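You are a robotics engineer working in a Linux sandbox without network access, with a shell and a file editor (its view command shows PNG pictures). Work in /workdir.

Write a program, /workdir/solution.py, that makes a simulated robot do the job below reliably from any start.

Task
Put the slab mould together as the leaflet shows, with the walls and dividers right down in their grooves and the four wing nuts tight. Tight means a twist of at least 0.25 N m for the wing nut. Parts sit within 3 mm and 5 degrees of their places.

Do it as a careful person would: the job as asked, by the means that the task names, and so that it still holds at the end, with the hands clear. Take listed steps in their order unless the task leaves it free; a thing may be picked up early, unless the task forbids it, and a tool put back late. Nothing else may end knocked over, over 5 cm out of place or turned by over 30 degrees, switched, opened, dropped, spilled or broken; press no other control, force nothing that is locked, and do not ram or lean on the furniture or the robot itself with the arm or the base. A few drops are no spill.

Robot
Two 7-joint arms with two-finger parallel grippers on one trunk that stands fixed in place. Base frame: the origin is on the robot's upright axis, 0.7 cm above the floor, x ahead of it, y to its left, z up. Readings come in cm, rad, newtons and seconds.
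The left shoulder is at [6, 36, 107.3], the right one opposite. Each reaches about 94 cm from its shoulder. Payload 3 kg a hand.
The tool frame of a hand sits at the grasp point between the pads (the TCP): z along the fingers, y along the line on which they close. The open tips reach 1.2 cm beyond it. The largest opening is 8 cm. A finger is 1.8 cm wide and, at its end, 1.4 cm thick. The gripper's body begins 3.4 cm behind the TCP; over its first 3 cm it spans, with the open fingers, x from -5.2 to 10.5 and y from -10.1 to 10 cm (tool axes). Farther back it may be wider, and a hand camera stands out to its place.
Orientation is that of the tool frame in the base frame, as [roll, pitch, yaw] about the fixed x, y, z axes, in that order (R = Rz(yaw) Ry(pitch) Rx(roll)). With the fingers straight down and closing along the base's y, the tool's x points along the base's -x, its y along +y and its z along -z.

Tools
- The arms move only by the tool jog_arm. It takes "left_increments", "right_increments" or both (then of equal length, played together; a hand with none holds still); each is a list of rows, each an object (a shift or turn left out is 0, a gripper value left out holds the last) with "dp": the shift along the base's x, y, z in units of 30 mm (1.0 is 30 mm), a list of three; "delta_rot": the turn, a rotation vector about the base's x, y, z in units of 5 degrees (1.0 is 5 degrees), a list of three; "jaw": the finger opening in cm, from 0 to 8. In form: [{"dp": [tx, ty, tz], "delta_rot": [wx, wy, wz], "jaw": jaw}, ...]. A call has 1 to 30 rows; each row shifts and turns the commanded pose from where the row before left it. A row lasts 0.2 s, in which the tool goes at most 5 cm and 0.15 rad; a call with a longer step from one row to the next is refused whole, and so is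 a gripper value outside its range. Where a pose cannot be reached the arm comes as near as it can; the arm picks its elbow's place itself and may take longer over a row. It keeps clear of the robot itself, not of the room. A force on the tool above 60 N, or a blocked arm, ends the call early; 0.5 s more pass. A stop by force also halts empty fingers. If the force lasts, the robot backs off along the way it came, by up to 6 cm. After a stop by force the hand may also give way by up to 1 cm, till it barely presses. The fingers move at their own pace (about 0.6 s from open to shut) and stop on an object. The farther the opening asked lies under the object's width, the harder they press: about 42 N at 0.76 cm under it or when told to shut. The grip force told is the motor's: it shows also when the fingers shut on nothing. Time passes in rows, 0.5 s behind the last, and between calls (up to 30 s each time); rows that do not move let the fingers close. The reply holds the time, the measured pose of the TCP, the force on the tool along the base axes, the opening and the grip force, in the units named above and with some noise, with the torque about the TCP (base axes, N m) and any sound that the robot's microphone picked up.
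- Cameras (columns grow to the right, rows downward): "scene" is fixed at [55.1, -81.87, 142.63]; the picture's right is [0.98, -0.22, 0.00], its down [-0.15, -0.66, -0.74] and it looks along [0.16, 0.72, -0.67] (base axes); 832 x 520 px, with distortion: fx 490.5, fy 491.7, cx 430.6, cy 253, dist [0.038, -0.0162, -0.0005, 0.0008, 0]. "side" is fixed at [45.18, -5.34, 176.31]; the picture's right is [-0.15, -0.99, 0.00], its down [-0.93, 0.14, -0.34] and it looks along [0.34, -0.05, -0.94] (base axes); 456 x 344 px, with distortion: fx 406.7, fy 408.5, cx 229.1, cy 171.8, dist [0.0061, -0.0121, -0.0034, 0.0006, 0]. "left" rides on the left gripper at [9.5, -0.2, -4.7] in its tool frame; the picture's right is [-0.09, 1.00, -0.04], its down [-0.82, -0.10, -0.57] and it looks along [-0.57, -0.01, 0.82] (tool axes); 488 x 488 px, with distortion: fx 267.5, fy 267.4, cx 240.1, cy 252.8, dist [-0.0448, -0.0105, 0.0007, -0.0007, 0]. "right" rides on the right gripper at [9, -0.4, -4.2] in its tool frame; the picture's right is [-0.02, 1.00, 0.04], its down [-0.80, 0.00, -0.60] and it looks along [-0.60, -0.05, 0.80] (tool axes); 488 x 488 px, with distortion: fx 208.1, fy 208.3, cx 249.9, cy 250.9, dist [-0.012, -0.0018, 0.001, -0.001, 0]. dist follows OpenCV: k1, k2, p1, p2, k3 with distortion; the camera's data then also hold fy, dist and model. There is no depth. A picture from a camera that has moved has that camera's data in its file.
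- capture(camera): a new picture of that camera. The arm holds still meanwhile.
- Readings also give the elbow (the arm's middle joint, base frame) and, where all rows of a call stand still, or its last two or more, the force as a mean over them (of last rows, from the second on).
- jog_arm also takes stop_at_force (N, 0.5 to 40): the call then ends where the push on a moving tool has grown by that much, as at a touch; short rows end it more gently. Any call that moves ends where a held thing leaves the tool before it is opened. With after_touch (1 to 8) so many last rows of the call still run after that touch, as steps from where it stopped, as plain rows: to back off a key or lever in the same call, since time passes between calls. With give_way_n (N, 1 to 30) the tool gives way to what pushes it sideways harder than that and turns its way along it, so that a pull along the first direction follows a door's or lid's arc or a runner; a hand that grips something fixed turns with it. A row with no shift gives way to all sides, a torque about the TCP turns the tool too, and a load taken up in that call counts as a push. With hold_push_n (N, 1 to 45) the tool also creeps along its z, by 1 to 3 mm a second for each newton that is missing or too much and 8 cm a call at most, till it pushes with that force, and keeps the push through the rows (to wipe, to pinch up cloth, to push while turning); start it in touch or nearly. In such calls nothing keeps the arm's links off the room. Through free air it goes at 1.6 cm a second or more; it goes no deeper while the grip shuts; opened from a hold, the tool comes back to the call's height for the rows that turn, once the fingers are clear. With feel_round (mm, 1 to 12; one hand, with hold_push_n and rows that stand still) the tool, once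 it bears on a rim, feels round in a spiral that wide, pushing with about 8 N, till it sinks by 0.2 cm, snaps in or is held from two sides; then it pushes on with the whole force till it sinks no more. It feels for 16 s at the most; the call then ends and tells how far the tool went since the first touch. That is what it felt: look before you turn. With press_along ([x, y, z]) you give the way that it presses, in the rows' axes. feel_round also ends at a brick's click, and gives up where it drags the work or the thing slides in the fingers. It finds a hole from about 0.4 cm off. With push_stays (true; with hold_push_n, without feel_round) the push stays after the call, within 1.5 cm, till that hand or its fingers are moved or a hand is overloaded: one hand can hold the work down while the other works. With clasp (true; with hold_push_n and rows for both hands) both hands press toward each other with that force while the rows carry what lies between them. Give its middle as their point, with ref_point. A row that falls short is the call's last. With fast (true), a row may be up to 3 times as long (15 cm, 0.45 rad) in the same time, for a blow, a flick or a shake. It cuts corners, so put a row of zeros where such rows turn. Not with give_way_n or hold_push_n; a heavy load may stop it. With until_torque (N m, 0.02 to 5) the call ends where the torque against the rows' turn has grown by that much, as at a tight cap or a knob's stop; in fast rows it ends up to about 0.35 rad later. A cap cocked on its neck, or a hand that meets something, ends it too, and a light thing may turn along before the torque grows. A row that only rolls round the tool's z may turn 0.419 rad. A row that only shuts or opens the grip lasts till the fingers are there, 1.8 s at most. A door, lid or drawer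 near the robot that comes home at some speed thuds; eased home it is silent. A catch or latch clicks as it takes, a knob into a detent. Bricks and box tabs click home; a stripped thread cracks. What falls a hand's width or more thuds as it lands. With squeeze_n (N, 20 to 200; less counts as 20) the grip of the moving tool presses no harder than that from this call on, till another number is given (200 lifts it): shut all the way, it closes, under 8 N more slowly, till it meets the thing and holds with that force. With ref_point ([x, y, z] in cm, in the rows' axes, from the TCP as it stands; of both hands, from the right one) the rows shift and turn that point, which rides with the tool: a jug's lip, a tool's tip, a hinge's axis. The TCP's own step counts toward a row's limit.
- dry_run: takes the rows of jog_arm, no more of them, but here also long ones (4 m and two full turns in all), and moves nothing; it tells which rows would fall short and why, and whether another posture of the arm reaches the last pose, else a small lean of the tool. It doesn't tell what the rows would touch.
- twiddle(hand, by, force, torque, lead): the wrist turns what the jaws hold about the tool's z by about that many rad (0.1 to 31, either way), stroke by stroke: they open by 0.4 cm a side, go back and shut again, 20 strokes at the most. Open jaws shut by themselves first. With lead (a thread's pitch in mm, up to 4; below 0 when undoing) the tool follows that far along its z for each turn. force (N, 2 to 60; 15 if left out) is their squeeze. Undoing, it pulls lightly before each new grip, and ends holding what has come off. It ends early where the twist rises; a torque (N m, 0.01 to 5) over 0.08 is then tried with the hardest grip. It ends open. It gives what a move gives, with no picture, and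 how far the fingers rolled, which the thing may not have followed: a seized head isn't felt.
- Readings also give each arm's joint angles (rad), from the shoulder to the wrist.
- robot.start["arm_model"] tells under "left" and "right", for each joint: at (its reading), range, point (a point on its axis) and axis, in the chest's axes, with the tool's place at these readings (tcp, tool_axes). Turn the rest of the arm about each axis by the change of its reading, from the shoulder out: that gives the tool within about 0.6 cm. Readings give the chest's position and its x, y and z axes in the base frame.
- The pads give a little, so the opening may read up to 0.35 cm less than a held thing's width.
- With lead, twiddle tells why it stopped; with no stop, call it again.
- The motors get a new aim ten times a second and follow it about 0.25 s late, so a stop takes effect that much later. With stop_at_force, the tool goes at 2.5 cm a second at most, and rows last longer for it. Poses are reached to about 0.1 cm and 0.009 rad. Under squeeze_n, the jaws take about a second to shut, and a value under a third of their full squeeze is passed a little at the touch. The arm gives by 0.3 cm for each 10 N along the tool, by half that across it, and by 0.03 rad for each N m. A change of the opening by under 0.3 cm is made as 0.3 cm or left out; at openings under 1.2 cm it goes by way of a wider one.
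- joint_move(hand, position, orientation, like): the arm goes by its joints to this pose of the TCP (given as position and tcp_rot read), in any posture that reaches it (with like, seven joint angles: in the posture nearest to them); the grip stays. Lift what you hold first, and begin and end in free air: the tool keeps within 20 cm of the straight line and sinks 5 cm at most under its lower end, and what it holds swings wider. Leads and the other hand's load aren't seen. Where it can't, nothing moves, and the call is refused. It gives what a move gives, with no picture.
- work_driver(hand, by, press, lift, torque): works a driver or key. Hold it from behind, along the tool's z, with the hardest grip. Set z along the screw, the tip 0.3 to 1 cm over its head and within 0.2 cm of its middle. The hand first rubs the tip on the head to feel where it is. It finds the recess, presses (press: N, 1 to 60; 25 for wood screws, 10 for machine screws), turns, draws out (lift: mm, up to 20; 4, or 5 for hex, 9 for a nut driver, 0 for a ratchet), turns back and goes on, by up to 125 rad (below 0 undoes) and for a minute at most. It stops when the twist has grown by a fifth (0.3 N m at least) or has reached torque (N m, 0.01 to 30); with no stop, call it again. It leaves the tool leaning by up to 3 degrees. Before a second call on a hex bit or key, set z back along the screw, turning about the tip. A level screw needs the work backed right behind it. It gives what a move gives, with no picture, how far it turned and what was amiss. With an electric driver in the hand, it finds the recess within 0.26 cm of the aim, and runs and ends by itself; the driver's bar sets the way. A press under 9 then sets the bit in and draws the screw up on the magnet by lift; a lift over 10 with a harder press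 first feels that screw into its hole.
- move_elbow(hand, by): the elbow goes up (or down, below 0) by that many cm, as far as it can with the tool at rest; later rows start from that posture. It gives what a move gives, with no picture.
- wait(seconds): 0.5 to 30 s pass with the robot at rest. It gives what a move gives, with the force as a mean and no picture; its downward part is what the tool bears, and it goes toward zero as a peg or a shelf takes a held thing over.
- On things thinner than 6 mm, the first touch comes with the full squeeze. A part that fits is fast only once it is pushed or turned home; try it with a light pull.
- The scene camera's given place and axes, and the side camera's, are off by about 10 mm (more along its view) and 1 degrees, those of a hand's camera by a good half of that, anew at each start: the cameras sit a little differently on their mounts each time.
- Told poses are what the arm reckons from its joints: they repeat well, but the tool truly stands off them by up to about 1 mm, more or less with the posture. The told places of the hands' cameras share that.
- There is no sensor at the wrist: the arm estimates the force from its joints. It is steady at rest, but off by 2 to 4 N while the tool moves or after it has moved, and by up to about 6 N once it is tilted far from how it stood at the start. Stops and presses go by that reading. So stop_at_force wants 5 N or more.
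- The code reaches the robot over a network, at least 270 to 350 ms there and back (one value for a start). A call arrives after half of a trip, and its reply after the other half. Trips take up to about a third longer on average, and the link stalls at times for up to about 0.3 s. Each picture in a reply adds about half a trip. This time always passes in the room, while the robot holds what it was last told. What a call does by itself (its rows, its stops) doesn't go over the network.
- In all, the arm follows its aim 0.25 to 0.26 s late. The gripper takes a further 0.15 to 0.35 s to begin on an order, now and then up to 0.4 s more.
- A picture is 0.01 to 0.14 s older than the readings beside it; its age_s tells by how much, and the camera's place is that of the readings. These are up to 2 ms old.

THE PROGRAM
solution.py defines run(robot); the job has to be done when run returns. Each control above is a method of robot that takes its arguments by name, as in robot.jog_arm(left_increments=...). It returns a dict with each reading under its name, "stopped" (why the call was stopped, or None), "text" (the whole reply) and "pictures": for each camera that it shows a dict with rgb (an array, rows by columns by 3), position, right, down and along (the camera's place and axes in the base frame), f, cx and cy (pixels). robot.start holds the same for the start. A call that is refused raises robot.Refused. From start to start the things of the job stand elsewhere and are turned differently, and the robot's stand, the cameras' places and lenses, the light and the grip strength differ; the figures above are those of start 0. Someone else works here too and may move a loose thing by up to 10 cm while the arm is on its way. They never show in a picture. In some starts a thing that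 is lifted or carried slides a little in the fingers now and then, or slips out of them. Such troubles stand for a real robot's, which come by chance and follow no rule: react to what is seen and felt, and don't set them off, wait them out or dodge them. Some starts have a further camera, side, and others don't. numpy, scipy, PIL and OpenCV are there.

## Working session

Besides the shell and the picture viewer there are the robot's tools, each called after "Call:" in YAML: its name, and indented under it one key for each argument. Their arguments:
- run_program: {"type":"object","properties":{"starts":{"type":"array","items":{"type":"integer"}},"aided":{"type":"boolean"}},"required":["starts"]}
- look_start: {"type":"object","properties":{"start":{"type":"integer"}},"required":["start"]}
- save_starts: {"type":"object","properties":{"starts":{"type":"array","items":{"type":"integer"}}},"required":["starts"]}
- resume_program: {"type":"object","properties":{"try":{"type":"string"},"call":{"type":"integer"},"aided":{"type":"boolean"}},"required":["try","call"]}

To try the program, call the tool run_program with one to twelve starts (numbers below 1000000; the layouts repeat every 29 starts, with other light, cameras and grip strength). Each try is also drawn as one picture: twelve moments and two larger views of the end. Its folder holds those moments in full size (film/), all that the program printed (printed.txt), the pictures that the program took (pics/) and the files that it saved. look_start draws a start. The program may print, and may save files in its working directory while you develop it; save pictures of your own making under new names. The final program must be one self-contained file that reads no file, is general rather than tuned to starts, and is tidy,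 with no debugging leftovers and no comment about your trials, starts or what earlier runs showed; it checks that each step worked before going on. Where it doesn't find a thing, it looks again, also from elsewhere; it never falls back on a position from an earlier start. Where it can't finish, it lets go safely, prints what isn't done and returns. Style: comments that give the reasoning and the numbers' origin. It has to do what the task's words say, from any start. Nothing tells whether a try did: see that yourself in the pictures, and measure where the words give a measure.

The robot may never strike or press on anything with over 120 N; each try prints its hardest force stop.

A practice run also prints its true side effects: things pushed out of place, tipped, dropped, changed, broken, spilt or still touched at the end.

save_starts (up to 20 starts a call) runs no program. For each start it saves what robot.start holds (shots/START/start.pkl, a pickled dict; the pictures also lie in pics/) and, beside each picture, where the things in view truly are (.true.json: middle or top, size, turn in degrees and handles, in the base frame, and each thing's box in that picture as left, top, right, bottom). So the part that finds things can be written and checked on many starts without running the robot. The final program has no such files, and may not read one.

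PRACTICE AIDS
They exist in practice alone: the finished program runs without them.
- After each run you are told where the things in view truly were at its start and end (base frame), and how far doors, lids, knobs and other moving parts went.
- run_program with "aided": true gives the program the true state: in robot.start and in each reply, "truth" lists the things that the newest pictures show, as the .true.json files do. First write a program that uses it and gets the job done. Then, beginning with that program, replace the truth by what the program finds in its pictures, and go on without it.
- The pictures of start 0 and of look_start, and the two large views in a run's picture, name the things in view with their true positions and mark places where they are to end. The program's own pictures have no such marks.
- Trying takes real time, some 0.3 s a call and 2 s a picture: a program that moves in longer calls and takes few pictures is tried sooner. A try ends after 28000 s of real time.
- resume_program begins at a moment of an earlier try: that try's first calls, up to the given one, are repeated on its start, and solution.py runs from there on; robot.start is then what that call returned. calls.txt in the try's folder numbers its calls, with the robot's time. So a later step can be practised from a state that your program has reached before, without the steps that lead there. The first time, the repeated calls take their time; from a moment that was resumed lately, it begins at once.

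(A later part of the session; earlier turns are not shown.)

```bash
                hunt(part, views, others, (1.0, *resting(part, 0.15, 0.5)[1:]))
                refine({part: resting(part)}, views, others, reaches=(3, 2, 2))
                log('slab fit',(inverse(_b)@part.pose)[:3,3],edge_share(part,views,others)) #D
        return views

    def add_to_mould(self, kind, slot):
        self.placed.append(Body(kind, self.shapes[kind], slot))
        solids = [apply(b.pose, corners) for b in self.placed for corners in b.shape.solids]
        self.mould.shape = Shape(self.shapes["base"].solids + solids)
'''
open(p,'w').write(s)

p='/workdir/src/b3_search.py'; s=open(p).read()
s=s.replace('''def calibrate(''','''def find_mould(mould, views, others):
    """The mould's rough pose after it was moved: where its rim and walls fall on wood
    and a band around it does not."""
    grid = Grid(mould.centre[:2], 35, 0.5)
    wood = grid.agreed(grid.layers(views, "dark wood", mould.centre[2], others, steep=0.25) - 0.5, 0.3, least=1)
    spots = Grid((0, 0), (17, 14), 0.7).points(0).reshape(-1, 3)
    beyond = (abs(spots[:, :2]) - mould.shape.high[:2]).max(1)
    spots, weights = spots[abs(beyond) < 2], -np.sign(beyond[abs(beyond) < 2])
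    shifts = Grid((0, 0), 13, 0.5).points(0).reshape(-1, 3)
    found = []
    for spin in range(-30, 31, 3):
        turned = nudged(mould.pose, (0, 0, 0, 0, 0, spin))
        merits = grid.lookup(wood, apply(turned, spots) + shifts[:, None]) @ weights
        found.append((merits.max(), shifted(turned, shifts[merits.argmax()])))
    return max(found, key=lambda f: f[0])[1]


def calibrate(''')
open(p,'w').write(s)
E
cat > src/e_handling.py <<'E'


# --------------------------------------------------------------------------
# Picking up and setting down
# --------------------------------------------------------------------------

# `grasp` is the tool's pose in the part's frame, `goal` the pose the part is to get.
Plan = collections.namedtuple("Plan", "cost arm part grasp opening goal")


def grasps(part):
    """Grasps from above as (cost, grasp), the plainest first."""
    low, high = part.corners[:, 2].min(), part.corners[:, 2].max()
    if part.kind == "wing nut":
        # Over the middle of the wings' outer edges, down to just above the support.
        centre, offsets, depths = apply(part.pose, 0.2 * Z), (0,), (9,)
        yaws = [quarter + off for quarter in range(0, 360, 90) for off in (0, -15, 15, -30, 30)]
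    else:
        reach = part.shape.size[0] / 2 - 0.6
        centre, offsets, depths, yaws = part.centre, np.linspace(-reach, reach, 2 * int(reach / 1.2) + 1), (1.2, 0.3), (0, 180)
    flat = part.kind != "wing nut" and high - low < 2   # leaning pads would hold it by a corner only
    leans = (0, -10, 10, -20, 20) if flat else (0, -10, 10, -20, 20, -28, 28, -36, -44)
    frame, found = pose((*centre[:2], 0), turn(heading(part.pose[:3, 0]) * Z)), []
    for offset, yaw, lean, depth in itertools.product(offsets, yaws, leans, depths[:1] if flat else depths):
        tips = 1.2 * np.cos(np.radians(lean)) + 0.9 * abs(np.sin(np.radians(lean)))
        tool = frame @ hand_pose((offset, 0, max(high - depth, low + tips + 0.2)), yaw, lean)
        cost = (0.3 * abs(offset) + 0.08 * offset ** 2 + (0.2 if flat else 0.08) * abs(lean)
                + 0.15 * abs(wrapped(4 * yaw) / 4) + (depth < 1))
        found.append((cost, inverse(part.pose) @ tool))
    return sorted(found, key=lambda f: f[0])


def span(part, grasp):
    """The opening at which the pads meet the part."""
    return 2 * abs(apply(inverse(grasp), part.shape.corners)[:, 1]).max()


def strain(arm, tool):
    """A cost that grows as the arm nears full stretch; infinite out of reach."""
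    if not (arm.reaches(tool) and arm.reaches(shifted(tool, 9 * Z))):
        return np.inf
    return max(0.0, 3.0 - arm.posture(tool)[0])


class Handler(Scene):
    """Plans and does the moves that bring a part from one place to another."""

    def hand_gap(self, arm, tool, opening, part):
        """Room around the fingers at this pose. The bulk of the hand, whose
        place is less sure, needs 0.5 more."""
        fingers, *bulk = gripper(tool, opening)
        things = self.things(but=[part])
        return min(fingers.gap(things), *(b.gap(things, 1.5) - 0.5 for b in bulk),
                   *(thing.outside(arm.balls(tool)).min() - LINK_RADIUS for thing in things))

    def plan(self, part, arms, goals, allowed=lambda grasp: True):
        """The cheapest way to bring the part to one of the (cost, pose) goals, or None."""
        best = Plan(np.inf, *[None] * 5)
        for (cost, grasp), arm in itertools.product(grasps(part), arms):
            tool = part.pose @ grasp
            if cost >= best.cost or not allowed(grasp):
                continue
            cost += strain(arm, tool)
            ends = sorted(((cost + extra + strain(arm, goal @ grasp), k) for k, (extra, goal) in enumerate(goals)
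                           if cost + extra < best.cost))
            if not ends or ends[0][0] >= best.cost or min(b.gap([part]) for b in gripper(tool, 8)[1:]) < 0.4:
                continue
            # Share the free room between the fingers' insides and outsides.
            play = next((p for p in (0.7, 0.45, 0.3, 0.2, 0.12)
                         if self.hand_gap(arm, tool, span(part, grasp) + 2 * p, part) >= min(p, 0.3) - 0.05), None)
            if play is None:
                continue
            opening = span(part, grasp) + 2 * play
            for total, k in ends[:12]:
                if total + 1.2 / play < best.cost and self.hand_gap(arm, goals[k][1] @ grasp, opening, part) > 0:
                    best = Plan(total + 1.2 / play, arm, part, grasp, opening, goals[k][1])
                    break
        return best if best.arm else None

    def pick(self, plan):
        arm, part = plan.arm, plan.part
        tool = part.pose @ plan.grasp
        log('pick',arm.name,part.kind,pp(tool),'off',plan.grasp[:3,3],'open',plan.opening,'cost',plan.cost) #D
        rise = part.corners[:, 2].max() + 2.5 - tool[2, 3]
        self.travel(arm, shifted(tool, rise * Z), plan.opening)
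        arm.settle(shifted(tool, rise * Z))
        # Someone may have moved the part while the hand was on its way.
        there = colour_share(part, [arm.look()], self.things(), unseen=1.0)
        log('  there',there,'opening',arm.opening) #D
        if there < 0.4:
            self.loose.remove(part)
            raise Trouble(f"the {part.kind} has moved")
        left = arm.lower(rise)
        if left > 0.3:
            raise Trouble(f"the fingers met something above the {part.kind}")
        if np.ptp(part.corners[:, 2]) < 1.8 and abs(part.pose[2, 2]) < 0.5:
            # What lies on its side is gripped very low: find the support by touch.
            arm.lower(0.5, 0.1, 5.0)
            arm.lift(0.06)
        arm.grip(0.0)
        log('  left',left,'grip',arm.opening,'span',span(part,plan.grasp),'dz',arm.pose[2,3]-tool[2,3],arm.read('ft_force')) #D
        # The pads give, so the opening reads up to 0.35 under the true width.
        slack = 1.2 if part.kind == "wing nut" else 0.4
        if not max(0.15, span(part, plan.grasp) - slack) < arm.opening < span(part, plan.grasp) + 0.25:
            arm.grip(plan.opening)
            raise Trouble(f"the fingers missed the {part.kind}")
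        self.loose.remove(part)
        # Closing centres the part and lines it up; along the pads it stays as it stood.
        held = inverse(plan.grasp)
        held[[0, 2], 3] = (inverse(arm.pose) @ part.pose)[[0, 2], 3]
        arm.load, arm.load_width = part.at(held), arm.opening

    def check_load(self, arm):
        if arm.opening < max(0.12, arm.load_width - 0.5):
            kind, arm.load = arm.load.kind, None
            raise Trouble(f"the {kind} slipped out of the fingers")

    def carry(self, arm, goal):
        self.travel(arm, goal @ inverse(arm.load.pose))
        self.check_load(arm)

    def release(self, arm):
        """Let go of the load and rise clear of it; returns it where it was left."""
        part, arm.load = arm.load.at(arm.pose @ arm.load.pose), None
        arm.grip(min(8.0, arm.opening + 1.2))
        arm.lift(part.corners[:, 2].max() + 3 - arm.pose[2, 3])
        return part

    def set_down(self, arm, goal):
        self.carry(arm, shifted(goal, 2 * Z))
        left = arm.lower(3.8, 0.25, 5.0)
        log('  set down',pp(arm.pose),'left',left-1.8,arm.read('ft_force')) #D
        arm.lift(0.05)
        self.loose.append(self.release(arm))

    def free_spots(self, arm, part, avoid=()):
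        """Middles of plain, level patches on the table or a board with room for the part,
        as (point, yaw), the roomiest first."""
        across = arm.side * self.bench.axes[:, 1]
        near = self.bench.middle - 12 * self.bench.axes[:, 0]
        views = self.look_at(arm, [(near + aside * across, 0, 70, 28) for aside in (18, 30, 42)])
        self.update(views)
        grid, found = Grid(near[:2] + 28 * across[:2], (18, 30), 0.5), []
        things = [b for b in self.things(but=[part]) if b.kind not in ("table", "board")] + list(avoid)
        patch = Grid((0, 0), np.maximum(part.shape.size[:2] / 2 + 0.5, 2.2), 0.5).points(0).reshape(-1, 3)
        for rise in (0, BOARD):
            cells = grid.points(self.bench.height + rise)
            plain = grid.agreed(grid.layers(views, "plain", cells[0, 0, 2], things), 0.4, least=1) > 0.5
            green = grid.agreed(grid.layers(views, "table", cells[0, 0, 2], things), 0.5, least=1) > 0.5
            plain &= (green == (rise == 0)) & (self.bench.inside(cells) > 1.5)
            spots = cells[::3, ::3][plain[::3, ::3]]
            for yaw in range(0, 180, 30):
                covers = spots[:, None] + patch @ turn(yaw * Z).T
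                for spot, cover in zip(spots, covers):
                    if grid.lookup(plain, cover).all() and strain(arm, hand_pose(spot + 3 * (X + Z))) == 0:
                        room = min(b.outside(cover[::3] + 0.5 * Z).min() * (3 if b.kind == "wing nut" else 1) for b in things)
                        found.append((min(room, 10) - 0.05 * np.linalg.norm(spot - part.centre), spot, yaw))
        spots = []
        for room, spot, yaw in sorted(found, key=lambda f: -f[0]):
            if room > 0.5 and len(spots) < 6 and all(np.linalg.norm(spot - other) > 4 for other, _ in spots):
                spots.append((spot, yaw))
        log('free spots',len(found),spots) #D
        return spots

    def resting_goals(self, part, spots, upright):
        """(cost, pose) goals that put the part on one of the spots, upright or as it lies."""
        if part.kind != "wing nut":
            yaws, tips = (0, 180), (0,)
        else:
            # The hand can't lean through a full quarter turn near the table, but a nut
            # let go up to 25 degrees from upright drops onto its foot (it topples at 40).
            yaws, tips = range(0, 360, 30), ((0, -10, 10, -18, 18, -25, 25) if upright else (90,))
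        goals = []
        for (rank, (spot, spot_yaw)), yaw, tip in itertools.product(enumerate(spots), yaws, tips):
            rotation = turn((spot_yaw + yaw) * Z) @ turn(tip * X)
            goals.append((0.3 * rank + 0.25 * abs(tip) * upright,
                          pose(spot - (part.shape.corners @ rotation[2]).min() * Z, rotation)))
        return goals

    def move_aside(self, part, avoid=()):
        """Bring a part to a place with room around it, standing a nut up if that can be done."""
        arm = self.nearest_arm(part.centre)
        spots = self.free_spots(arm, part, avoid)
        self.inspect(arm, part)
        if part not in self.loose:
            raise Trouble(f"the {part.kind} has moved")
        plan = self.plan(part, [arm], self.resting_goals(part, spots, True),
                         lambda grasp: part.pose[2, 2] > 0.9 or abs(grasp[2, 1]) < 0.1)
        plan = plan or self.plan(part, [arm], self.resting_goals(part, spots, False))
        if plan is None:
            raise Trouble(f"found no way to move the {part.kind}")
        log('aside',part.kind,'to',plan.goal[:3,3],plan.goal[2,:3]) #D
        self.pick(plan)
        self.set_down(arm, plan.goal)

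    def nearest_arm(self, point):
        return min(self.arms, key=lambda arm: np.linalg.norm(point - arm.shoulder))
E
cat > src/f_job.py <<'E'


# --------------------------------------------------------------------------
# The assembly
# --------------------------------------------------------------------------

# The leaflet's steps in order. Each part's place in the mould as (x, y, z, yaw),
# with the walls' grooves facing inward, and how far it slides down into it.
WALL_TOP = 5.6 - GROOVE_DEPTH
BAR_TOP = WALL_TOP + 1.3
STEPS = (("long wall", [(0, -8.25, WALL_TOP - 2.8, 0), (0, 8.25, WALL_TOP - 2.8, 180)], GROOVE_DEPTH),
         ("short wall", [(11.25, 0, WALL_TOP - 2.8, 90), (-11.25, 0, WALL_TOP - 2.8, -90)], 5.6),
         ("white divider", [(0, y, 2.45, 0) for y in (-2.617, 2.617)], WALL_TOP),
         ("blue divider", [(x, 0, 2.45, 90) for x in (-3.617, 3.617)], WALL_TOP),
         ("clamp bar", [(x, 0, WALL_TOP + 0.65, 90) for x in (-11.25, 11.25)], STUD_TOP - WALL_TOP),
         ("wing nut", [(x, y, BAR_TOP + 1.05, 0) for x, y in STUDS], STUD_TOP - BAR_TOP))
PITCH = 0.1          # of an M6 thread
TIGHT = 0.45         # N m: the 0.25 asked for, with a margin for the arm's estimate of it
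HALF_TURN = pose(rotation=turn(180 * Z))


class Job(Handler):

    def slots(self, kind):
        """The places for this kind of part that are still empty, in the mould's frame."""
        places = next(places for name, places, _ in STEPS if name == kind)
        slots = [pose(np.multiply(place[:3], self.shapes[kind].scale), turn(place[3] * Z)) for place in places]
        return [slot for slot in slots if all(apart(slot, b.pose)[0] > 0.1 for b in self.placed)]

    def travel_in(self, kind):
        return next(depth for name, _, depth in STEPS if name == kind) * self.shapes[kind].scale

    # ---- Bringing the base within reach

    def overreach(self, base):
        """By how much the hardest of the empty places lies beyond easy reach."""
        worst = -np.inf
        for kind, arms, slot in self.duties:
            place, beyond = base @ slot, []
            for arm in arms:
                way = (place[:3, 3] - arm.shoulder)[:2]
                # Gripping a long part off its middle, or leaning along it, gains about 6.
                gain = 0 if kind == "wing nut" else 6 * abs(unit(way) @ place[:2, 0])
                beyond.append(np.linalg.norm(way) - gain - (arm.upper + arm.fore + arm.offset - 3))
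            worst = max(worst, min(beyond))
        return worst

    def plan_pull(self):
        """Where to slide the base, and the parts that lie in its way."""
        self.duties = [(kind, self.arms if kind == "wing nut" else
                        {self.nearest_arm(b.centre) for b in self.loose if b.kind == kind} or self.arms, slot)
                       for kind in KIT for slot in self.slots(kind)]
        start, shape = self.mould.pose, self.shapes["base"]
        rim = shape.points[shape.points[:, 2] < shape.low[2] + 0.01][::2] + 0.4 * Z

        def outline_gap(body, path):
            """Distance, seen from above, from the moving base to a body."""
            points = np.concatenate([apply(inverse(p), body.points) for p in path])
            return (abs(points[:, :2]) - shape.high[:2]).max(1).min()

        options = []
        for back, aside, spin in itertools.product(range(-2, 21), range(-12, 13, 2), range(-20, 21, 5)):
            goal = pose(start[:3, 3] + (-back, aside, 0), turn(spin * Z) @ start[:3, :3])
            # It may jut over the table's edge only so far that pressing a wall in can't tip it.
            jut = -self.bench.inside(apply(goal, np.array([11.25 * X, -11.25 * X, 8.25 * Y, -8.25 * Y]) * shape.scale)).min()
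            if jut < 2.5:
                beyond = self.overreach(goal)
                options.append((max(0, beyond + 1) + 4 * max(0, beyond - 0.8) + 0.5 * max(0, jut + 2)
                                + 0.03 * np.hypot(back, aside) + 0.02 * abs(spin), goal))
        best = (np.inf, start, [])
        for cost, goal in sorted(options, key=lambda o: o[0]):
            if cost >= best[0]:
                break
            path = [between(start, goal, share) for share in np.linspace(0.2, 1, 5)]
            for body in self.boards + [b for b in self.fixtures if b.kind == "leaflet"]:
                cost += 3 * max(0, min(0.7, outline_gap(body, [start])) - outline_gap(body, path))
            blocking = [b for b in self.loose if outline_gap(b, path) < min(0.5, outline_gap(b, [start]) - 0.1)]
            cost += sum({"wing nut": 1.0, "clamp bar": 2.5}.get(b.kind, 8.0) for b in blocking)
            if cost < best[0]:
                best = (cost, goal, blocking)
        log('pull',start[:2,3],'->',best[1][:2,3],'spin',apart(start,best[1])[1],'cost',best[0],'beyond',self.overreach(best[1]),'inside',self.bench.inside(best[1][:3,3]),[b.kind for b in best[2]]) #D
        return best[1:]

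    def pull_base(self):
        """Slide the base nearer by its two front studs, one in each hand. Returns
        whether it is now as well placed as it can be."""
        goal, blocking = self.plan_pull()
        if apart(self.mould.pose, goal)[0] < 2.5 and self.overreach(self.mould.pose) < max(0.5, self.overreach(goal) + 0.5):
            return True
        if blocking:
            self.move_aside(blocking[0], [self.mould.at(between(self.mould.pose, goal, share)) for share in (0.5, 1)])
            return False
        left, right = self.arms
        start = self.mould.pose
        self.locate_mould(self.look_at(right, [(self.mould.centre, yaw, 55, 27) for yaw in (0, 70)]))
        if apart(start, self.mould.pose)[0] > 1:
            return False
        start = self.mould.pose
        studs = apply(start, np.array([(x, y, STUD_TOP) for x, y in STUDS]) * self.shapes["base"].scale)
        studs = sorted(sorted(studs, key=lambda s: s[0])[:2], key=lambda s: -s[1])
        yaw = heading(studs[1] - studs[0])
        holds = {left: hand_pose(studs[0] - 2.6 * Z, yaw), right: hand_pose(studs[1] - 2.6 * Z, yaw + 180)}
        for arm in (right, left):
            self.travel(arm, shifted(holds[arm], 6 * Z), 2.5)
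        for arm in self.arms:
            if arm.lower(6, 0.5) > 0.3:
                raise Trouble("the fingers met something above a stud")
        for arm in self.arms:
            arm.grip(0.0)
        if all(0.25 < arm.opening < 0.9 for arm in self.arms):
            motions = [between(start, goal, k / 25) @ inverse(start) for k in range(1, 26)]
            rows = {arm.name + "_increments": arm.rows([motion @ arm.aim for motion in motions]) for arm in self.arms}
            # It slides with under 10 N; much more means that it has run into something.
            left.readings.update(self.robot.jog_arm(**rows, stop_at_force=20))
            log('pulled',left.readings['stopped'],[a.read('ft_force') for a in self.arms]) #D
            ends = [arm.pose[:3, 3] for arm in self.arms]
            spin = turn((heading(ends[1] - ends[0]) - yaw) * Z)
            self.mould.pose = pose((np.mean(ends, 0) - spin @ np.mean(studs, 0)) * (1, 1, 0), spin) @ start
        for arm in self.arms:
            arm.aim = arm.pose
            arm.grip(2.5)
        for arm in self.arms:
            arm.lift(6)
        self.park(right)
        self.locate_mould(self.look_at(left, [(self.mould.centre, yaw, 55, 27) for yaw in (-90, -20)]))
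        return apart(self.mould.pose, goal)[0] < 1.5

    # ---- Walls, dividers and bars

    def vantages(self, arm, goal):
        """The two poses from which the other hand best measures the load going to its goal."""
        watcher, depth = arm.other, self.travel_in(arm.load.kind)
        part = arm.load.at(shifted(goal, (depth + 0.5) * Z))
        tools = [shifted(goal, rise * Z) @ inverse(arm.load.pose) for rise in (depth + 0.5, 0, depth + 4)]
        options = []
        for yaw, dip in itertools.product(range(0, 360, 20), (22, 36, 50)):
            for distance in (23, 26, 29, 33, 38):
                tool = watcher.watching(part.centre - 1.5 * Z, yaw, dip, distance)
                if (watcher.reaches(tool, 1.5) and all(watcher.room(tool, t) > 4 for t in tools)
                        and self.clearance(watcher, tool, 8) >= 2):
                    points, _, _, gradients = watcher.imagine(tool, tools[0]).edges(part, self.things())
                    levers = leverage(part.pose, points, gradients)
                    options.append((tool, levers.T @ levers))
                    break
        if len(options) < 2:
            raise Trouble("the other hand finds no place to watch from")
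        # What counts is the doubt at the part's ends, where a degree is about 0.2 cm.
        weights = np.array([2, 1, 0.5, 0.05, 0.1, 0.2]) ** 2
        pair = min(itertools.combinations(options, 2), key=lambda pair: (1 + apart(pair[0][0], pair[1][0])[1] / 90)
                   * (np.diag(np.linalg.inv(pair[0][1] + pair[1][1] + np.eye(6))) @ weights)
                   + (apart(pair[0][0], pair[1][0])[1] > 62))
        log('vantages',len(options),[pp(t) for t,_ in pair]) #D
        return [tool for tool, _ in pair]

    def watch(self, watcher, vantages):
        views = []
        for tool in sorted(vantages, key=lambda t: apart(t, watcher.pose)[0]):
            if apart(tool, watcher.pose)[0] > 0.5:
                self.travel(watcher, tool, 8)
            views.append(watcher.look())
        return views

    def measure(self, part, views, spread):
        """Fit a part and the mould in the same pictures, so that the camera's own error cancels."""
        self.locate_mould(views, [part])
        hunt(part, views, self.things(), spread)
        refine({part: (0.3, 0.15, 0.3, 0.7, 2, 0.5), self.mould: (0.2, 0.2, 0.05, 0, 0, 0.5)},
               views, self.loose, trim=ARM_ERROR, reaches=(3, 2, 2))
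        log('   part edges',edge_share(part, views, self.things())) #D
        return edge_share(part, views, self.things()) > 0.35

    def measure_load(self, arm, views):
        """Where the held part is now; it may have slid or turned between the pads."""
        part = arm.load.at(arm.pose @ arm.load.pose)
        _b=part.pose #D
        if not self.measure(part, views, (0.5, 0.08, 0.4, 0.3, 4, 0.3)):
            raise Trouble(f"can't make out the {part.kind} in the hand")
        _d=inverse(_b)@part.pose; log('   in hand',_d[:3,3],rotvec_of(_d[:3,:3]),'views',[v.index for v in views]); NOTES.setdefault('fits',[]).append(([(v.index,v.trim) for v in views],part.kind,part.pose,self.mould.pose,[(b.kind,b.pose) for b in self.placed])) #D
        return part

    def insert(self, arm, slot):
        """Line the load up over its slot under the other hand's eye, and slide it home."""
        kind, depth = arm.load.kind, self.travel_in(arm.load.kind)
        self.carry(arm, shifted(self.mould.pose @ slot, (depth + 2.5) * Z))
        vantages = self.vantages(arm, self.mould.pose @ slot)
        # If it jams though it looked lined up, try a little to each side.
        for nudge in ((0, 0), (0, 0), (0.1, 0), (-0.1, 0), (0, 0.1), (0, -0.1)):
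            for _ in range(4):
                part = self.measure_load(arm, self.watch(arm.other, vantages))
                arm.load.pose = inverse(arm.pose) @ part.pose
                above = self.mould.pose @ slot @ pose((*nudge, depth + 0.5))
                error = abs(part.corners - part.at(above).corners).max()
                _d=inverse(above)@part.pose; log('  hover error',_d[:3,3],rotvec_of(_d[:3,:3])) #D
                if error > 3:
                    self.carry(arm, above)
                if error > 0.04:
                    arm.settle(above @ inverse(arm.load.pose))
                if error < 0.15:
                    break
            if self.slide_home(arm, slot):
                break
            self.check_load(arm)
            arm.lift((above @ inverse(arm.load.pose))[2, 3] + 1.0 - arm.aim[2, 3])
        else:
            raise Trouble(f"the {kind} does not go in")
        part = self.release(arm)
        seen = self.measure(part, self.watch(arm.other, vantages), (0.1, 0.1, 0.2, 1, 1, 0.3))
        _d=inverse(self.mould.pose@slot)@part.pose; log('  SEATED',kind,_d[:3,3],rotvec_of(_d[:3,:3])) #D
        if not seen or abs(part.corners - part.at(self.mould.pose @ slot).corners).max() > 0.25:
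            self.loose += [part] * int(seen)
            raise Trouble(f"the {kind} is not in its place")
        self.add_to_mould(kind, slot)

    def slide_home(self, arm, slot):
        """Lower the lined-up load; returns whether it went right down.

        A part that catches at one end swivels between the pads under less force than
        the arm can feel, so the other hand checks it just after entry and at the end.
        """
        depth = self.travel_in(arm.load.kind)
        for height in ([depth - 0.9] if depth > 1.5 else []) + [0.0]:
            way = (inverse(self.mould.pose @ slot) @ arm.aim @ arm.load.pose)[2, 3] - height
            left = arm.lower(way + 0.4 * (height == 0), 0.25, 9.0)
            self.check_load(arm)
            part = self.measure_load(arm, [arm.other.look()])
            ends = apply(inverse(self.mould.pose @ slot) @ part.pose, np.outer((-0.5, 0.5), part.shape.size * X))[:, 2]
            log('  down to',height,'left',left,'ends',ends,arm.read('ft_force')) #D
            if ends.max() > height + (0.4 if height else 0.17):
                return False
        return True

    def fit_slab(self, kind):
        """Put in one more wall, divider or bar."""
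        turns = [pose()] if "wall" in kind else [pose(), HALF_TURN]
        slots = [slot @ half for slot in self.slots(kind) for half in turns]

        def plans(parts):
            """Each part's best plan for each place, costed with what that leaves to its twin."""
            table = {(part, k): self.plan(part, self.arms, [(0, self.mould.pose @ slot) for slot in slots[k:k + len(turns)]])
                     for part in parts for k in range(0, len(slots), len(turns))}
            log('plans',[(k,p and round(p.cost,1)) for (_,k),p in table.items()]) #D
            return [plan._replace(cost=plan.cost + 0.7 * min([twin.cost if twin else 30 for (other, j), twin in table.items()
                                                              if other is not part and j != k], default=0))
                    for (part, k), plan in table.items() if plan]

        parts = self.loose_parts(kind)
        plan = min(plans(parts), key=lambda p: p.cost, default=None)
        part = plan.part if plan else parts[0]
        self.inspect(plan.arm if plan else self.nearest_arm(part.centre), part)
        if part not in self.loose:
            return
        plan = min((p for p in plans(self.loose_parts(kind)) if p.part is part), key=lambda p: p.cost, default=None)
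        if plan is None:
            self.move_aside(part)
            return
        slot = min(slots, key=lambda s: sum(apart(self.mould.pose @ s, plan.goal)))
        self.pick(plan)
        self.insert(plan.arm, slot)

    def loose_parts(self, kind):
        if self.missing() and not any(b.kind == kind for b in self.loose):
            self.search_table()
        parts = [b for b in self.loose if b.kind == kind]
        if not parts:
            raise Trouble(f"no {kind} is to be seen")
        return parts

    # ---- Wing nuts

    def stroke_start(self, arm, at):
        """The hand over a point, wound up so that a half turn ends as far past mid-roll."""
        return hand_pose(at, heading(at - arm.shoulder) + arm.roll_range.mean() + 90)

    def spin(self, arm, angle, drop=0.0, **options):
        """Turn about the upright; clockwise, which tightens, for an angle above 0."""
        count = int(abs(angle) / 23) + 1   # a row that only rolls may turn 24 degrees
        return arm.follow([pose(arm.aim[:3, 3] - drop * k / count * Z, turn(-angle * k / count * Z) @ arm.aim[:3, :3])
                           for k in range(1, count + 1)], **options)

    def start_nut(self, arm, slot):
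        """Set the held nut on its stud and turn it till the thread holds it."""
        top = slot @ pose(self.travel_in("wing nut") * Z)

        def over_stud(rise):
            """The tool's pose with the nut's foot this far above the stud's tip."""
            centre = (self.mould.pose @ top)[:3, 3] + rise * Z
            tool = self.stroke_start(arm, centre)
            return shifted(tool, centre - apply(tool, arm.load.centre))

        # Seen from three sides in the very posture of the job, the arm's errors cancel.
        self.travel(arm, over_stud(2.5) @ HALF_TURN)
        views = []
        for angle in (0, -90, -90):
            if angle:
                self.spin(arm, angle)
            views.append(arm.look())
            views[-1].hands.append(arm.load.at(arm.pose @ arm.load.pose))
        self.check_load(arm)
        self.locate_mould(views)
        for feel in (0, 3, 5):
            arm.settle(over_stud(0.5))
            z0 = arm.pose[2, 3] - 0.5 #D
            arm.lower(1.2, 0.15, 5.0)
            log('  on stud',arm.pose[2,3]-z0,arm.read('ft_force')) #D
            if feel:
                arm.send([{}] * 2, hold_push_n=8, feel_round=feel)
                arm.aim = arm.pose
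                log('  felt',arm.pose[:3,3]-over_stud(0)[:3,3],arm.readings['text'][:400]) #D
            self.spin(arm, 180, hold_push_n=6)
            arm.aim = arm.pose
            log('  turned',arm.pose[2,3]-z0,arm.read('ft_force'),arm.read('wrist_torque'),arm.opening) #D
            # A nut whose thread has taken holds against a light pull.
            height = arm.pose[2, 3]
            arm.slide(shifted(arm.aim, 0.6 * Z), 0.1, stop_at_force=7)
            log('  pulled',arm.pose[2,3]-height,arm.read('ft_force'),arm.opening) #D
            self.check_load(arm)
            if arm.pose[2, 3] - height < 0.25:
                return
            arm.lift(0.5)
            self.spin(arm, -180)
        raise Trouble("the nut does not take the thread")

    def run_down(self, arm):
        """Turn the started nut by half turns till it is tight."""
        for _ in range(30):
            # The wings, 3.6 across, have to pass between the open fingers.
            arm.grip(4.6)
            self.spin(arm, -180)
            arm.grip(0.0)
            before = arm.read("wrist_torque")[2] #D
            _w=arm.opening #D
            stopped = self.spin(arm, 180, PITCH / 2, until_torque=TIGHT)
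            log('  stroke',_,pp(arm.pose),'%.2f'%arm.pose[2,3],_w,arm.opening,arm.read('ft_force'),before,arm.read('wrist_torque')) #D
            if stopped:
                arm.force(); log('  rest',arm.read('wrist_torque')) #D
                return
        raise Trouble("the nut does not get tight")

    def fit_nut(self):
        """Take one nut a step further: stand it up, pass it across, or screw it on."""
        def by_hub(grasp):
            return grasp[2, 2] < -0.999 and abs(grasp[0, 0]) > 0.95

        def on_studs(slots):
            return [(0, self.mould.pose @ slot @ pose(1.2 * Z, turn(yaw * Z))) for slot in slots for yaw in (0, 90, 180, 270)]

        def plan_for(nut):
            if nut.pose[2, 2] < 0.9:
                return None
            # Where no arm reaches both the nut and a stud, it changes hands on a clamp bar.
            bars = [(20, self.mould.pose @ b.pose @ pose((x, 0, (b.shape.size[2] + nut.shape.size[2]) / 2), turn(yaw * Z)))
                    for b in self.placed if b.kind == "clamp bar" for x in (-4, 0, 4) for yaw in (0, 180)]
            bars = [(cost + sum(strain(arm, hand_pose(goal[:3, 3] + 4 * X)) for arm in self.arms), goal) for cost, goal in bars]
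            return self.plan(nut, self.arms, on_studs(self.slots("wing nut")) + bars, by_hub)

        nuts = self.loose_parts("wing nut")
        plan = min(filter(None, map(plan_for, nuts)), key=lambda p: p.cost, default=None)
        if plan is None:
            self.move_aside(nuts[0])
            return
        self.inspect(plan.arm, plan.part)
        plan = plan_for(plan.part) if plan.part in self.loose else None
        if plan is None:
            return
        arm = plan.arm
        slot = min(self.slots("wing nut"), key=lambda s: apart(self.mould.pose @ s, plan.goal)[0])
        self.pick(plan)
        if apart(self.mould.pose @ slot, plan.goal)[0] > 3:
            self.set_down(arm, plan.goal)
            return
        self.park(arm.other)
        self.start_nut(arm, slot)
        self.run_down(arm)
        nut = self.release(arm)
        self.add_to_mould("wing nut", pose(slot[:3, 3], turn(heading((inverse(self.mould.pose) @ nut.pose)[:3, 0]) * Z)))

    # ---- The whole job

    def recover(self):
        """After trouble: put down what is still held and rise clear."""
        for arm in self.arms:
            arm.aim = arm.pose
            if arm.load and arm.opening < max(0.12, arm.load_width - 0.5):
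                arm.load = None
            if arm.load:
                self.park(arm.other)
                self.set_down(arm, arm.load_origin)

    def persist(self, step, done, tries):
        """Repeat a step till it is done, recovering from trouble on the way."""
        for _ in range(tries):
            try:
                self.recover()
                if step() or done():
                    return
            except (Trouble, self.robot.Refused) as trouble:
                print("Trying again:", trouble)
                log('TROUBLE',trouble); self.troubles=getattr(self,'troubles',0)+1 #D
                if self.troubles>MAX_TROUBLES: raise RuntimeError('too many troubles') #D
        raise Trouble("gave up after repeated tries")

    def assemble(self):
        self.persist(self.survey, lambda: True, 3)
        NOTES['survey']=snap(self) #D
        self.persist(self.pull_base, lambda: False, 10)
        for kind, places, _ in STEPS:
            step = self.fit_nut if kind == "wing nut" else functools.partial(self.fit_slab, kind)
            self.persist(step, lambda: not self.slots(kind), 7 * len(places))
E
python3 - <<'E'
p='/workdir/src/e_handling.py'; s=open(p).read()
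s=s.replace("arm.load, arm.load_width = part.at(held), arm.opening","arm.load, arm.load_width, arm.load_origin = part.at(held), arm.opening, part.pose")
open(p,'w').write(s)
p='/workdir/src/d_scene.py'; s=open(p).read()
i=s.index('    def way(self'); j=s.index('    def rest(self')
s=s[:i]+'''    def way(self, arm, start, goal, opening=None, mind_other=False):
        """A free path: up as far as needed, across and down again; or None. With
        `mind_other` it also keeps off the other arm, bowing out round it if need be."""
        level, other = max(start[2, 3], goal[2, 3]), arm.other.pose
        room = min(3.0, arm.room(start, other) - 0.5)
        if mind_other and arm.room(goal, other) < room:
            return None
        away = unit(((start + goal)[:3, 3] / 2 - other[:3, 3]) * (1, 1, 0))
        for bow, height in itertools.product((0, 6, 14) if mind_other else (0,), (-np.inf, *(level + np.arange(0, 17, 2)))):
            up, over = (shifted(p, max(0, height - p[2, 3]) * Z) for p in (start, goal))
            across = [up] + arm.route(up, over)
            if bow:
                middle = shifted(across[len(across) // 2], bow * away)
                across = [up] + arm.route(up, middle) + arm.route(middle, over)
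            checked = [up] + across[:0:-1] + [between(a, b, 0.5) for a, b in zip(across, across[1:])]
            # The corners come twice, so that the lagging arm does not cut them.
            path = arm.route(start, up) + across + [over] + arm.route(over, goal)
            if (all(arm.reaches(p, 0.6) for p in across)
                    and all(self.clearance(arm, p, opening, enough=1.5) >= 1.5 for p in checked)
                    and not (mind_other and any(arm.room(p, other) < room for p in path))):
                return path
        return None

    def travel(self, arm, goal, opening=None):
        arm.aim, widest = arm.pose, max(arm.opening, opening or 0)
        path = self.way(arm, arm.aim, goal, widest, True)
        if path is None and not arm.other.load:
            retreat = self.way(arm.other, arm.other.pose, self.rest(arm.other), None, True)
            if retreat:
                self.park(arm.other)
                path = self.way(arm, arm.aim, goal, widest, True)
        if path is None:
            raise Trouble(f"no free way for the {arm.name} hand")
        # The fingers change their opening only once the hand is out in the free.
        free = next(k for k, tool in enumerate(path) if self.clearance(arm, tool, widest, enough=1.5) >= 1.5)
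        stopped = arm.follow(path, jaw=opening, jaw_row=min(free + 1, len(path) - 1))
        if stopped or apart(arm.pose, goal)[0] > 1.0:
            raise Trouble(f"the {arm.name} hand did not arrive: {stopped}")
        arm.aim = arm.pose

'''+s[j:]
open(p,'w').write(s)
E
cat > dev/main.py <<'E'
MAX_TROUBLES=4
def run(robot):
    J=Job(robot)
    try:
        J.assemble(); log('DONE')
        for a in J.arms: J.park(a)
    except Exception: log(_tb.format_exc())
    dump(J)
E
cat > build.sh <<'E'
#!/bin/bash
cd /workdir; cat src/[a-f]*.py dev/wrap.py ${1:-dev/main.py} > solution.py; python3 -c "import solution"; python3 -m pyflakes solution.py 2>/dev/null | head
E
chmod +x build.sh; ./build.sh
cat >> dev/off.py <<'E'
NOTES={}
def log(*a): print(' '.join('%.2f'%x if isinstance(x,(float,np.floating)) else str(x) for x in a))
def pp(T): return '%s y%.0f tilt%.0f'%(T[:3,3].round(1),heading(-T[:3,0]),angle_between(T[:3,2],-Z))
class FRobot:
    def __init__(s,n): s.start=pickle.load(open(f'/workdir/shots/{n%29}/start.pkl','rb'))
E
cat > /tmp/t.py <<'E'
exec(open('/workdir/dev/off.py').read())
cal=pickle.load(open('/tmp/cal.pkl','rb')); _log=log
for s in eval(sys.argv[1]):
    V,arms=load_views(f'runs/010_start{s}')
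    for h in arms: arms[h].mount,T,sc,arms[h].white=cal[s,h]
    J=Job(FRobot(s)); J.shapes={k:Shape(SOLIDS[k],sc,.25 if k=='wing nut' else .5) for k in SIZES}; J.mould=Body('base',J.shapes['base'],T)
    vs=[v for v in V if v.tag=='survey']
    log=lambda *a:0
    J.bench=Bench(V,J.mould); J.fixtures=J.bench.fixtures; J.boards=J.bench.boards(vs,J.mould); J.update(vs); log=_log
    t=time.time(); print('==',s,J.missing(),len(J.boards),end=' ')
    g,bl=J.plan_pull(); J.mould.pose=g
    for kind,_,_ in STEPS[:5]:
        o=[]
        for i in range(2):
            turns=[pose()] if 'wall' in kind else [pose(),HALF_TURN]
            P=[(J.plan(b,J.arms,[(0,g@sl@h) for h in turns]),sl) for b in J.loose if b.kind==kind for sl in J.slots(kind)]
            o.append([p and round(float(p.cost),1) for p,_ in P]); P=[x for x in P if x[0]]
            if not P: break
            p,sl=min(P,key=lambda x:x[0].cost); J.loose.remove(p.part); J.add_to_mould(kind,sl)
        print('  ',kind[:7],o,end='')
    print(' %.1fs'%(time.time()-t))
E
export OMP_NUM_THREADS=1 OPENBLAS_NUM_THREADS=1; python3 /tmp/t.py 0,1,3,4,6,7 > /tmp/a.txt 2>&1 & cd /workdir; python3 /tmp/t.py 10,12,13,14,16,25; wait; cat /tmp/a.txt
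```

```text
== 10 ['white divider', 'blue divider', 'blue divider', 'clamp bar'] 2 pull [81.632 12.95 ] -> [64.632  8.95 ] spin 5.00 cost 2.68 beyond -0.98 inside 6.05 []
   long wa [[1.7, 1.7, 3.7, 3.7], [3.7]]   short w [[2.5, 2.5, 2.5, 2.5], [2.5]]   white d [[5.4, 5.4], []]   blue di [[]]   clamp b [[None, None]] 8.7s
== 12 ['long wall', 'long wall', 'short wall', 'short wall', 'white divider', 'white divider', 'blue divider', 'blue divider', 'clamp bar'] 2 pull [75.296 -1.333] -> [65.296  0.667] spin 0.00 cost 0.31 beyond -1.28 inside 14.53 []
   long wa [[]]   short w [[]]   white d [[]]   blue di [[]]   clamp b [[1.7, 1.7], []] 0.7s
== 13 ['long wall', 'long wall', 'short wall', 'short wall', 'white divider', 'white divider', 'blue divider', 'blue divider', 'clamp bar', 'clamp bar'] 2 pull [76.892  4.637] -> [66.892  0.637] spin 15.00 cost 1.18 beyond -0.89 inside 11.69 []
   long wa [[]]   short w [[]]   white d [[]]   blue di [[]]   clamp b [[]] 0.5s
== 14 ['long wall', 'long wall', 'short wall', 'short wall', 'white divider', 'white divider', 'blue divider', 'blue divider', 'clamp bar'] 2 pull [75.7    5.132] -> [65.7    3.132] spin 5.00 cost 0.41 beyond -1.12 inside 11.25 []
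   long wa [[]]   short w [[]]   white d [[]]   blue di [[]]   clamp b [[1.7, 1.7], []] 0.6s
== 16 ['long wall', 'long wall', 'short wall', 'short wall', 'white divider', 'white divider', 'blue divider', 'blue divider', 'clamp bar', 'clamp bar'] 2 pull [72.997 -9.1  ] -> [61.997 -7.1  ] spin 0.00 cost 0.34 beyond -1.50 inside 10.36 []
   long wa [[]]   short w [[]]   white d [[]]   blue di [[]]   clamp b [[]] 0.5s
== 25 ['long wall', 'long wall', 'short wall', 'short wall', 'wing nut', 'wing nut', 'wing nut'] 2 pull [81.564  0.035] -> [66.564 -3.965] spin 15.00 cost 2.40 beyond -0.85 inside 10.33 []
   long wa [[]]   short w [[]]   white d [[3.7, 3.7, 2.3, 2.3], [3.7]]   blue di [[5.6, 5.6, 5.6, 5.6], [1.7]]   clamp b [[None, None, 7.4, 6.0], [None]] 19.9s
== 0 ['long wall', 'long wall', 'short wall', 'short wall', 'white divider', 'blue divider', 'clamp bar', 'clamp bar'] 2 pull [ 79.119 -11.763] -> [64.119 -7.763] spin 0.00 cost 0.47 beyond -1.01 inside 12.31 []
   long wa [[]]   short w [[]]   white d [[1.7, 1.7], []]   blue di [[1.7, 1.7], []]   clamp b [[]] 1.1s
== 1 ['long wall', 'long wall', 'short wall', 'short wall', 'white divider', 'white divider', 'blue divider', 'blue divider', 'clamp bar', 'clamp bar'] 2 pull [ 73.898 -12.897] -> [ 64.898 -12.897] spin 0.00 cost 0.27 beyond -1.00 inside 13.86 []
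   long wa [[]]   short w [[]]   white d [[]]   blue di [[]]   clamp b [[]] 0.5s
== 3 ['short wall', 'short wall', 'blue divider', 'blue divider', 'clamp bar', 'clamp bar'] 2 pull [77.831 -3.883] -> [65.831 -7.883] spin 5.00 cost 0.58 beyond -1.29 inside 12.54 []
   long wa [[3.1, 1.7, 3.1, 1.7], [3.1]]   short w [[]]   white d [[2.7, 2.7, 1.7, 1.7], [2.7]]   blue di [[]]   clamp b [[]] 4.3s
== 4 ['long wall', 'long wall', 'short wall', 'short wall', 'white divider', 'white divider', 'blue divider', 'blue divider', 'clamp bar', 'clamp bar'] 2 pull [80.409  2.008] -> [66.409 -1.992] spin 5.00 cost 0.76 beyond -1.00 inside 12.21 []
   long wa [[]]   short w [[]]   white d [[]]   blue di [[]]   clamp b [[]] 0.6s
== 6 ['white divider', 'white divider', 'blue divider', 'blue divider', 'clamp bar', 'clamp bar'] 2 pull [77.084 -1.549] -> [65.084 -3.549] spin 0.00 cost 0.36 beyond -1.70 inside 10.60 []
   long wa [[1.7, 1.7, 1.7, 1.7], [1.7]]   short w [[1.7, 2.9, 1.7, 2.9], [2.9]]   white d [[]]   blue di [[]]   clamp b [[]] 1.7s
== 7 ['long wall', 'long wall', 'short wall', 'short wall', 'clamp bar', 'clamp bar'] 2 pull [80.889 -4.682] -> [64.889 -2.682] spin 0.00 cost 1.48 beyond -1.48 inside 12.90 ['wing nut']
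   long wa [[]]   short w [[]]   white d [[3.7, 3.7, 3.7, 3.7], [3.7]]   blue di [[1.7, 1.7, 1.7, 1.7], [1.7]]   clamp b [[]] 11.2s
```

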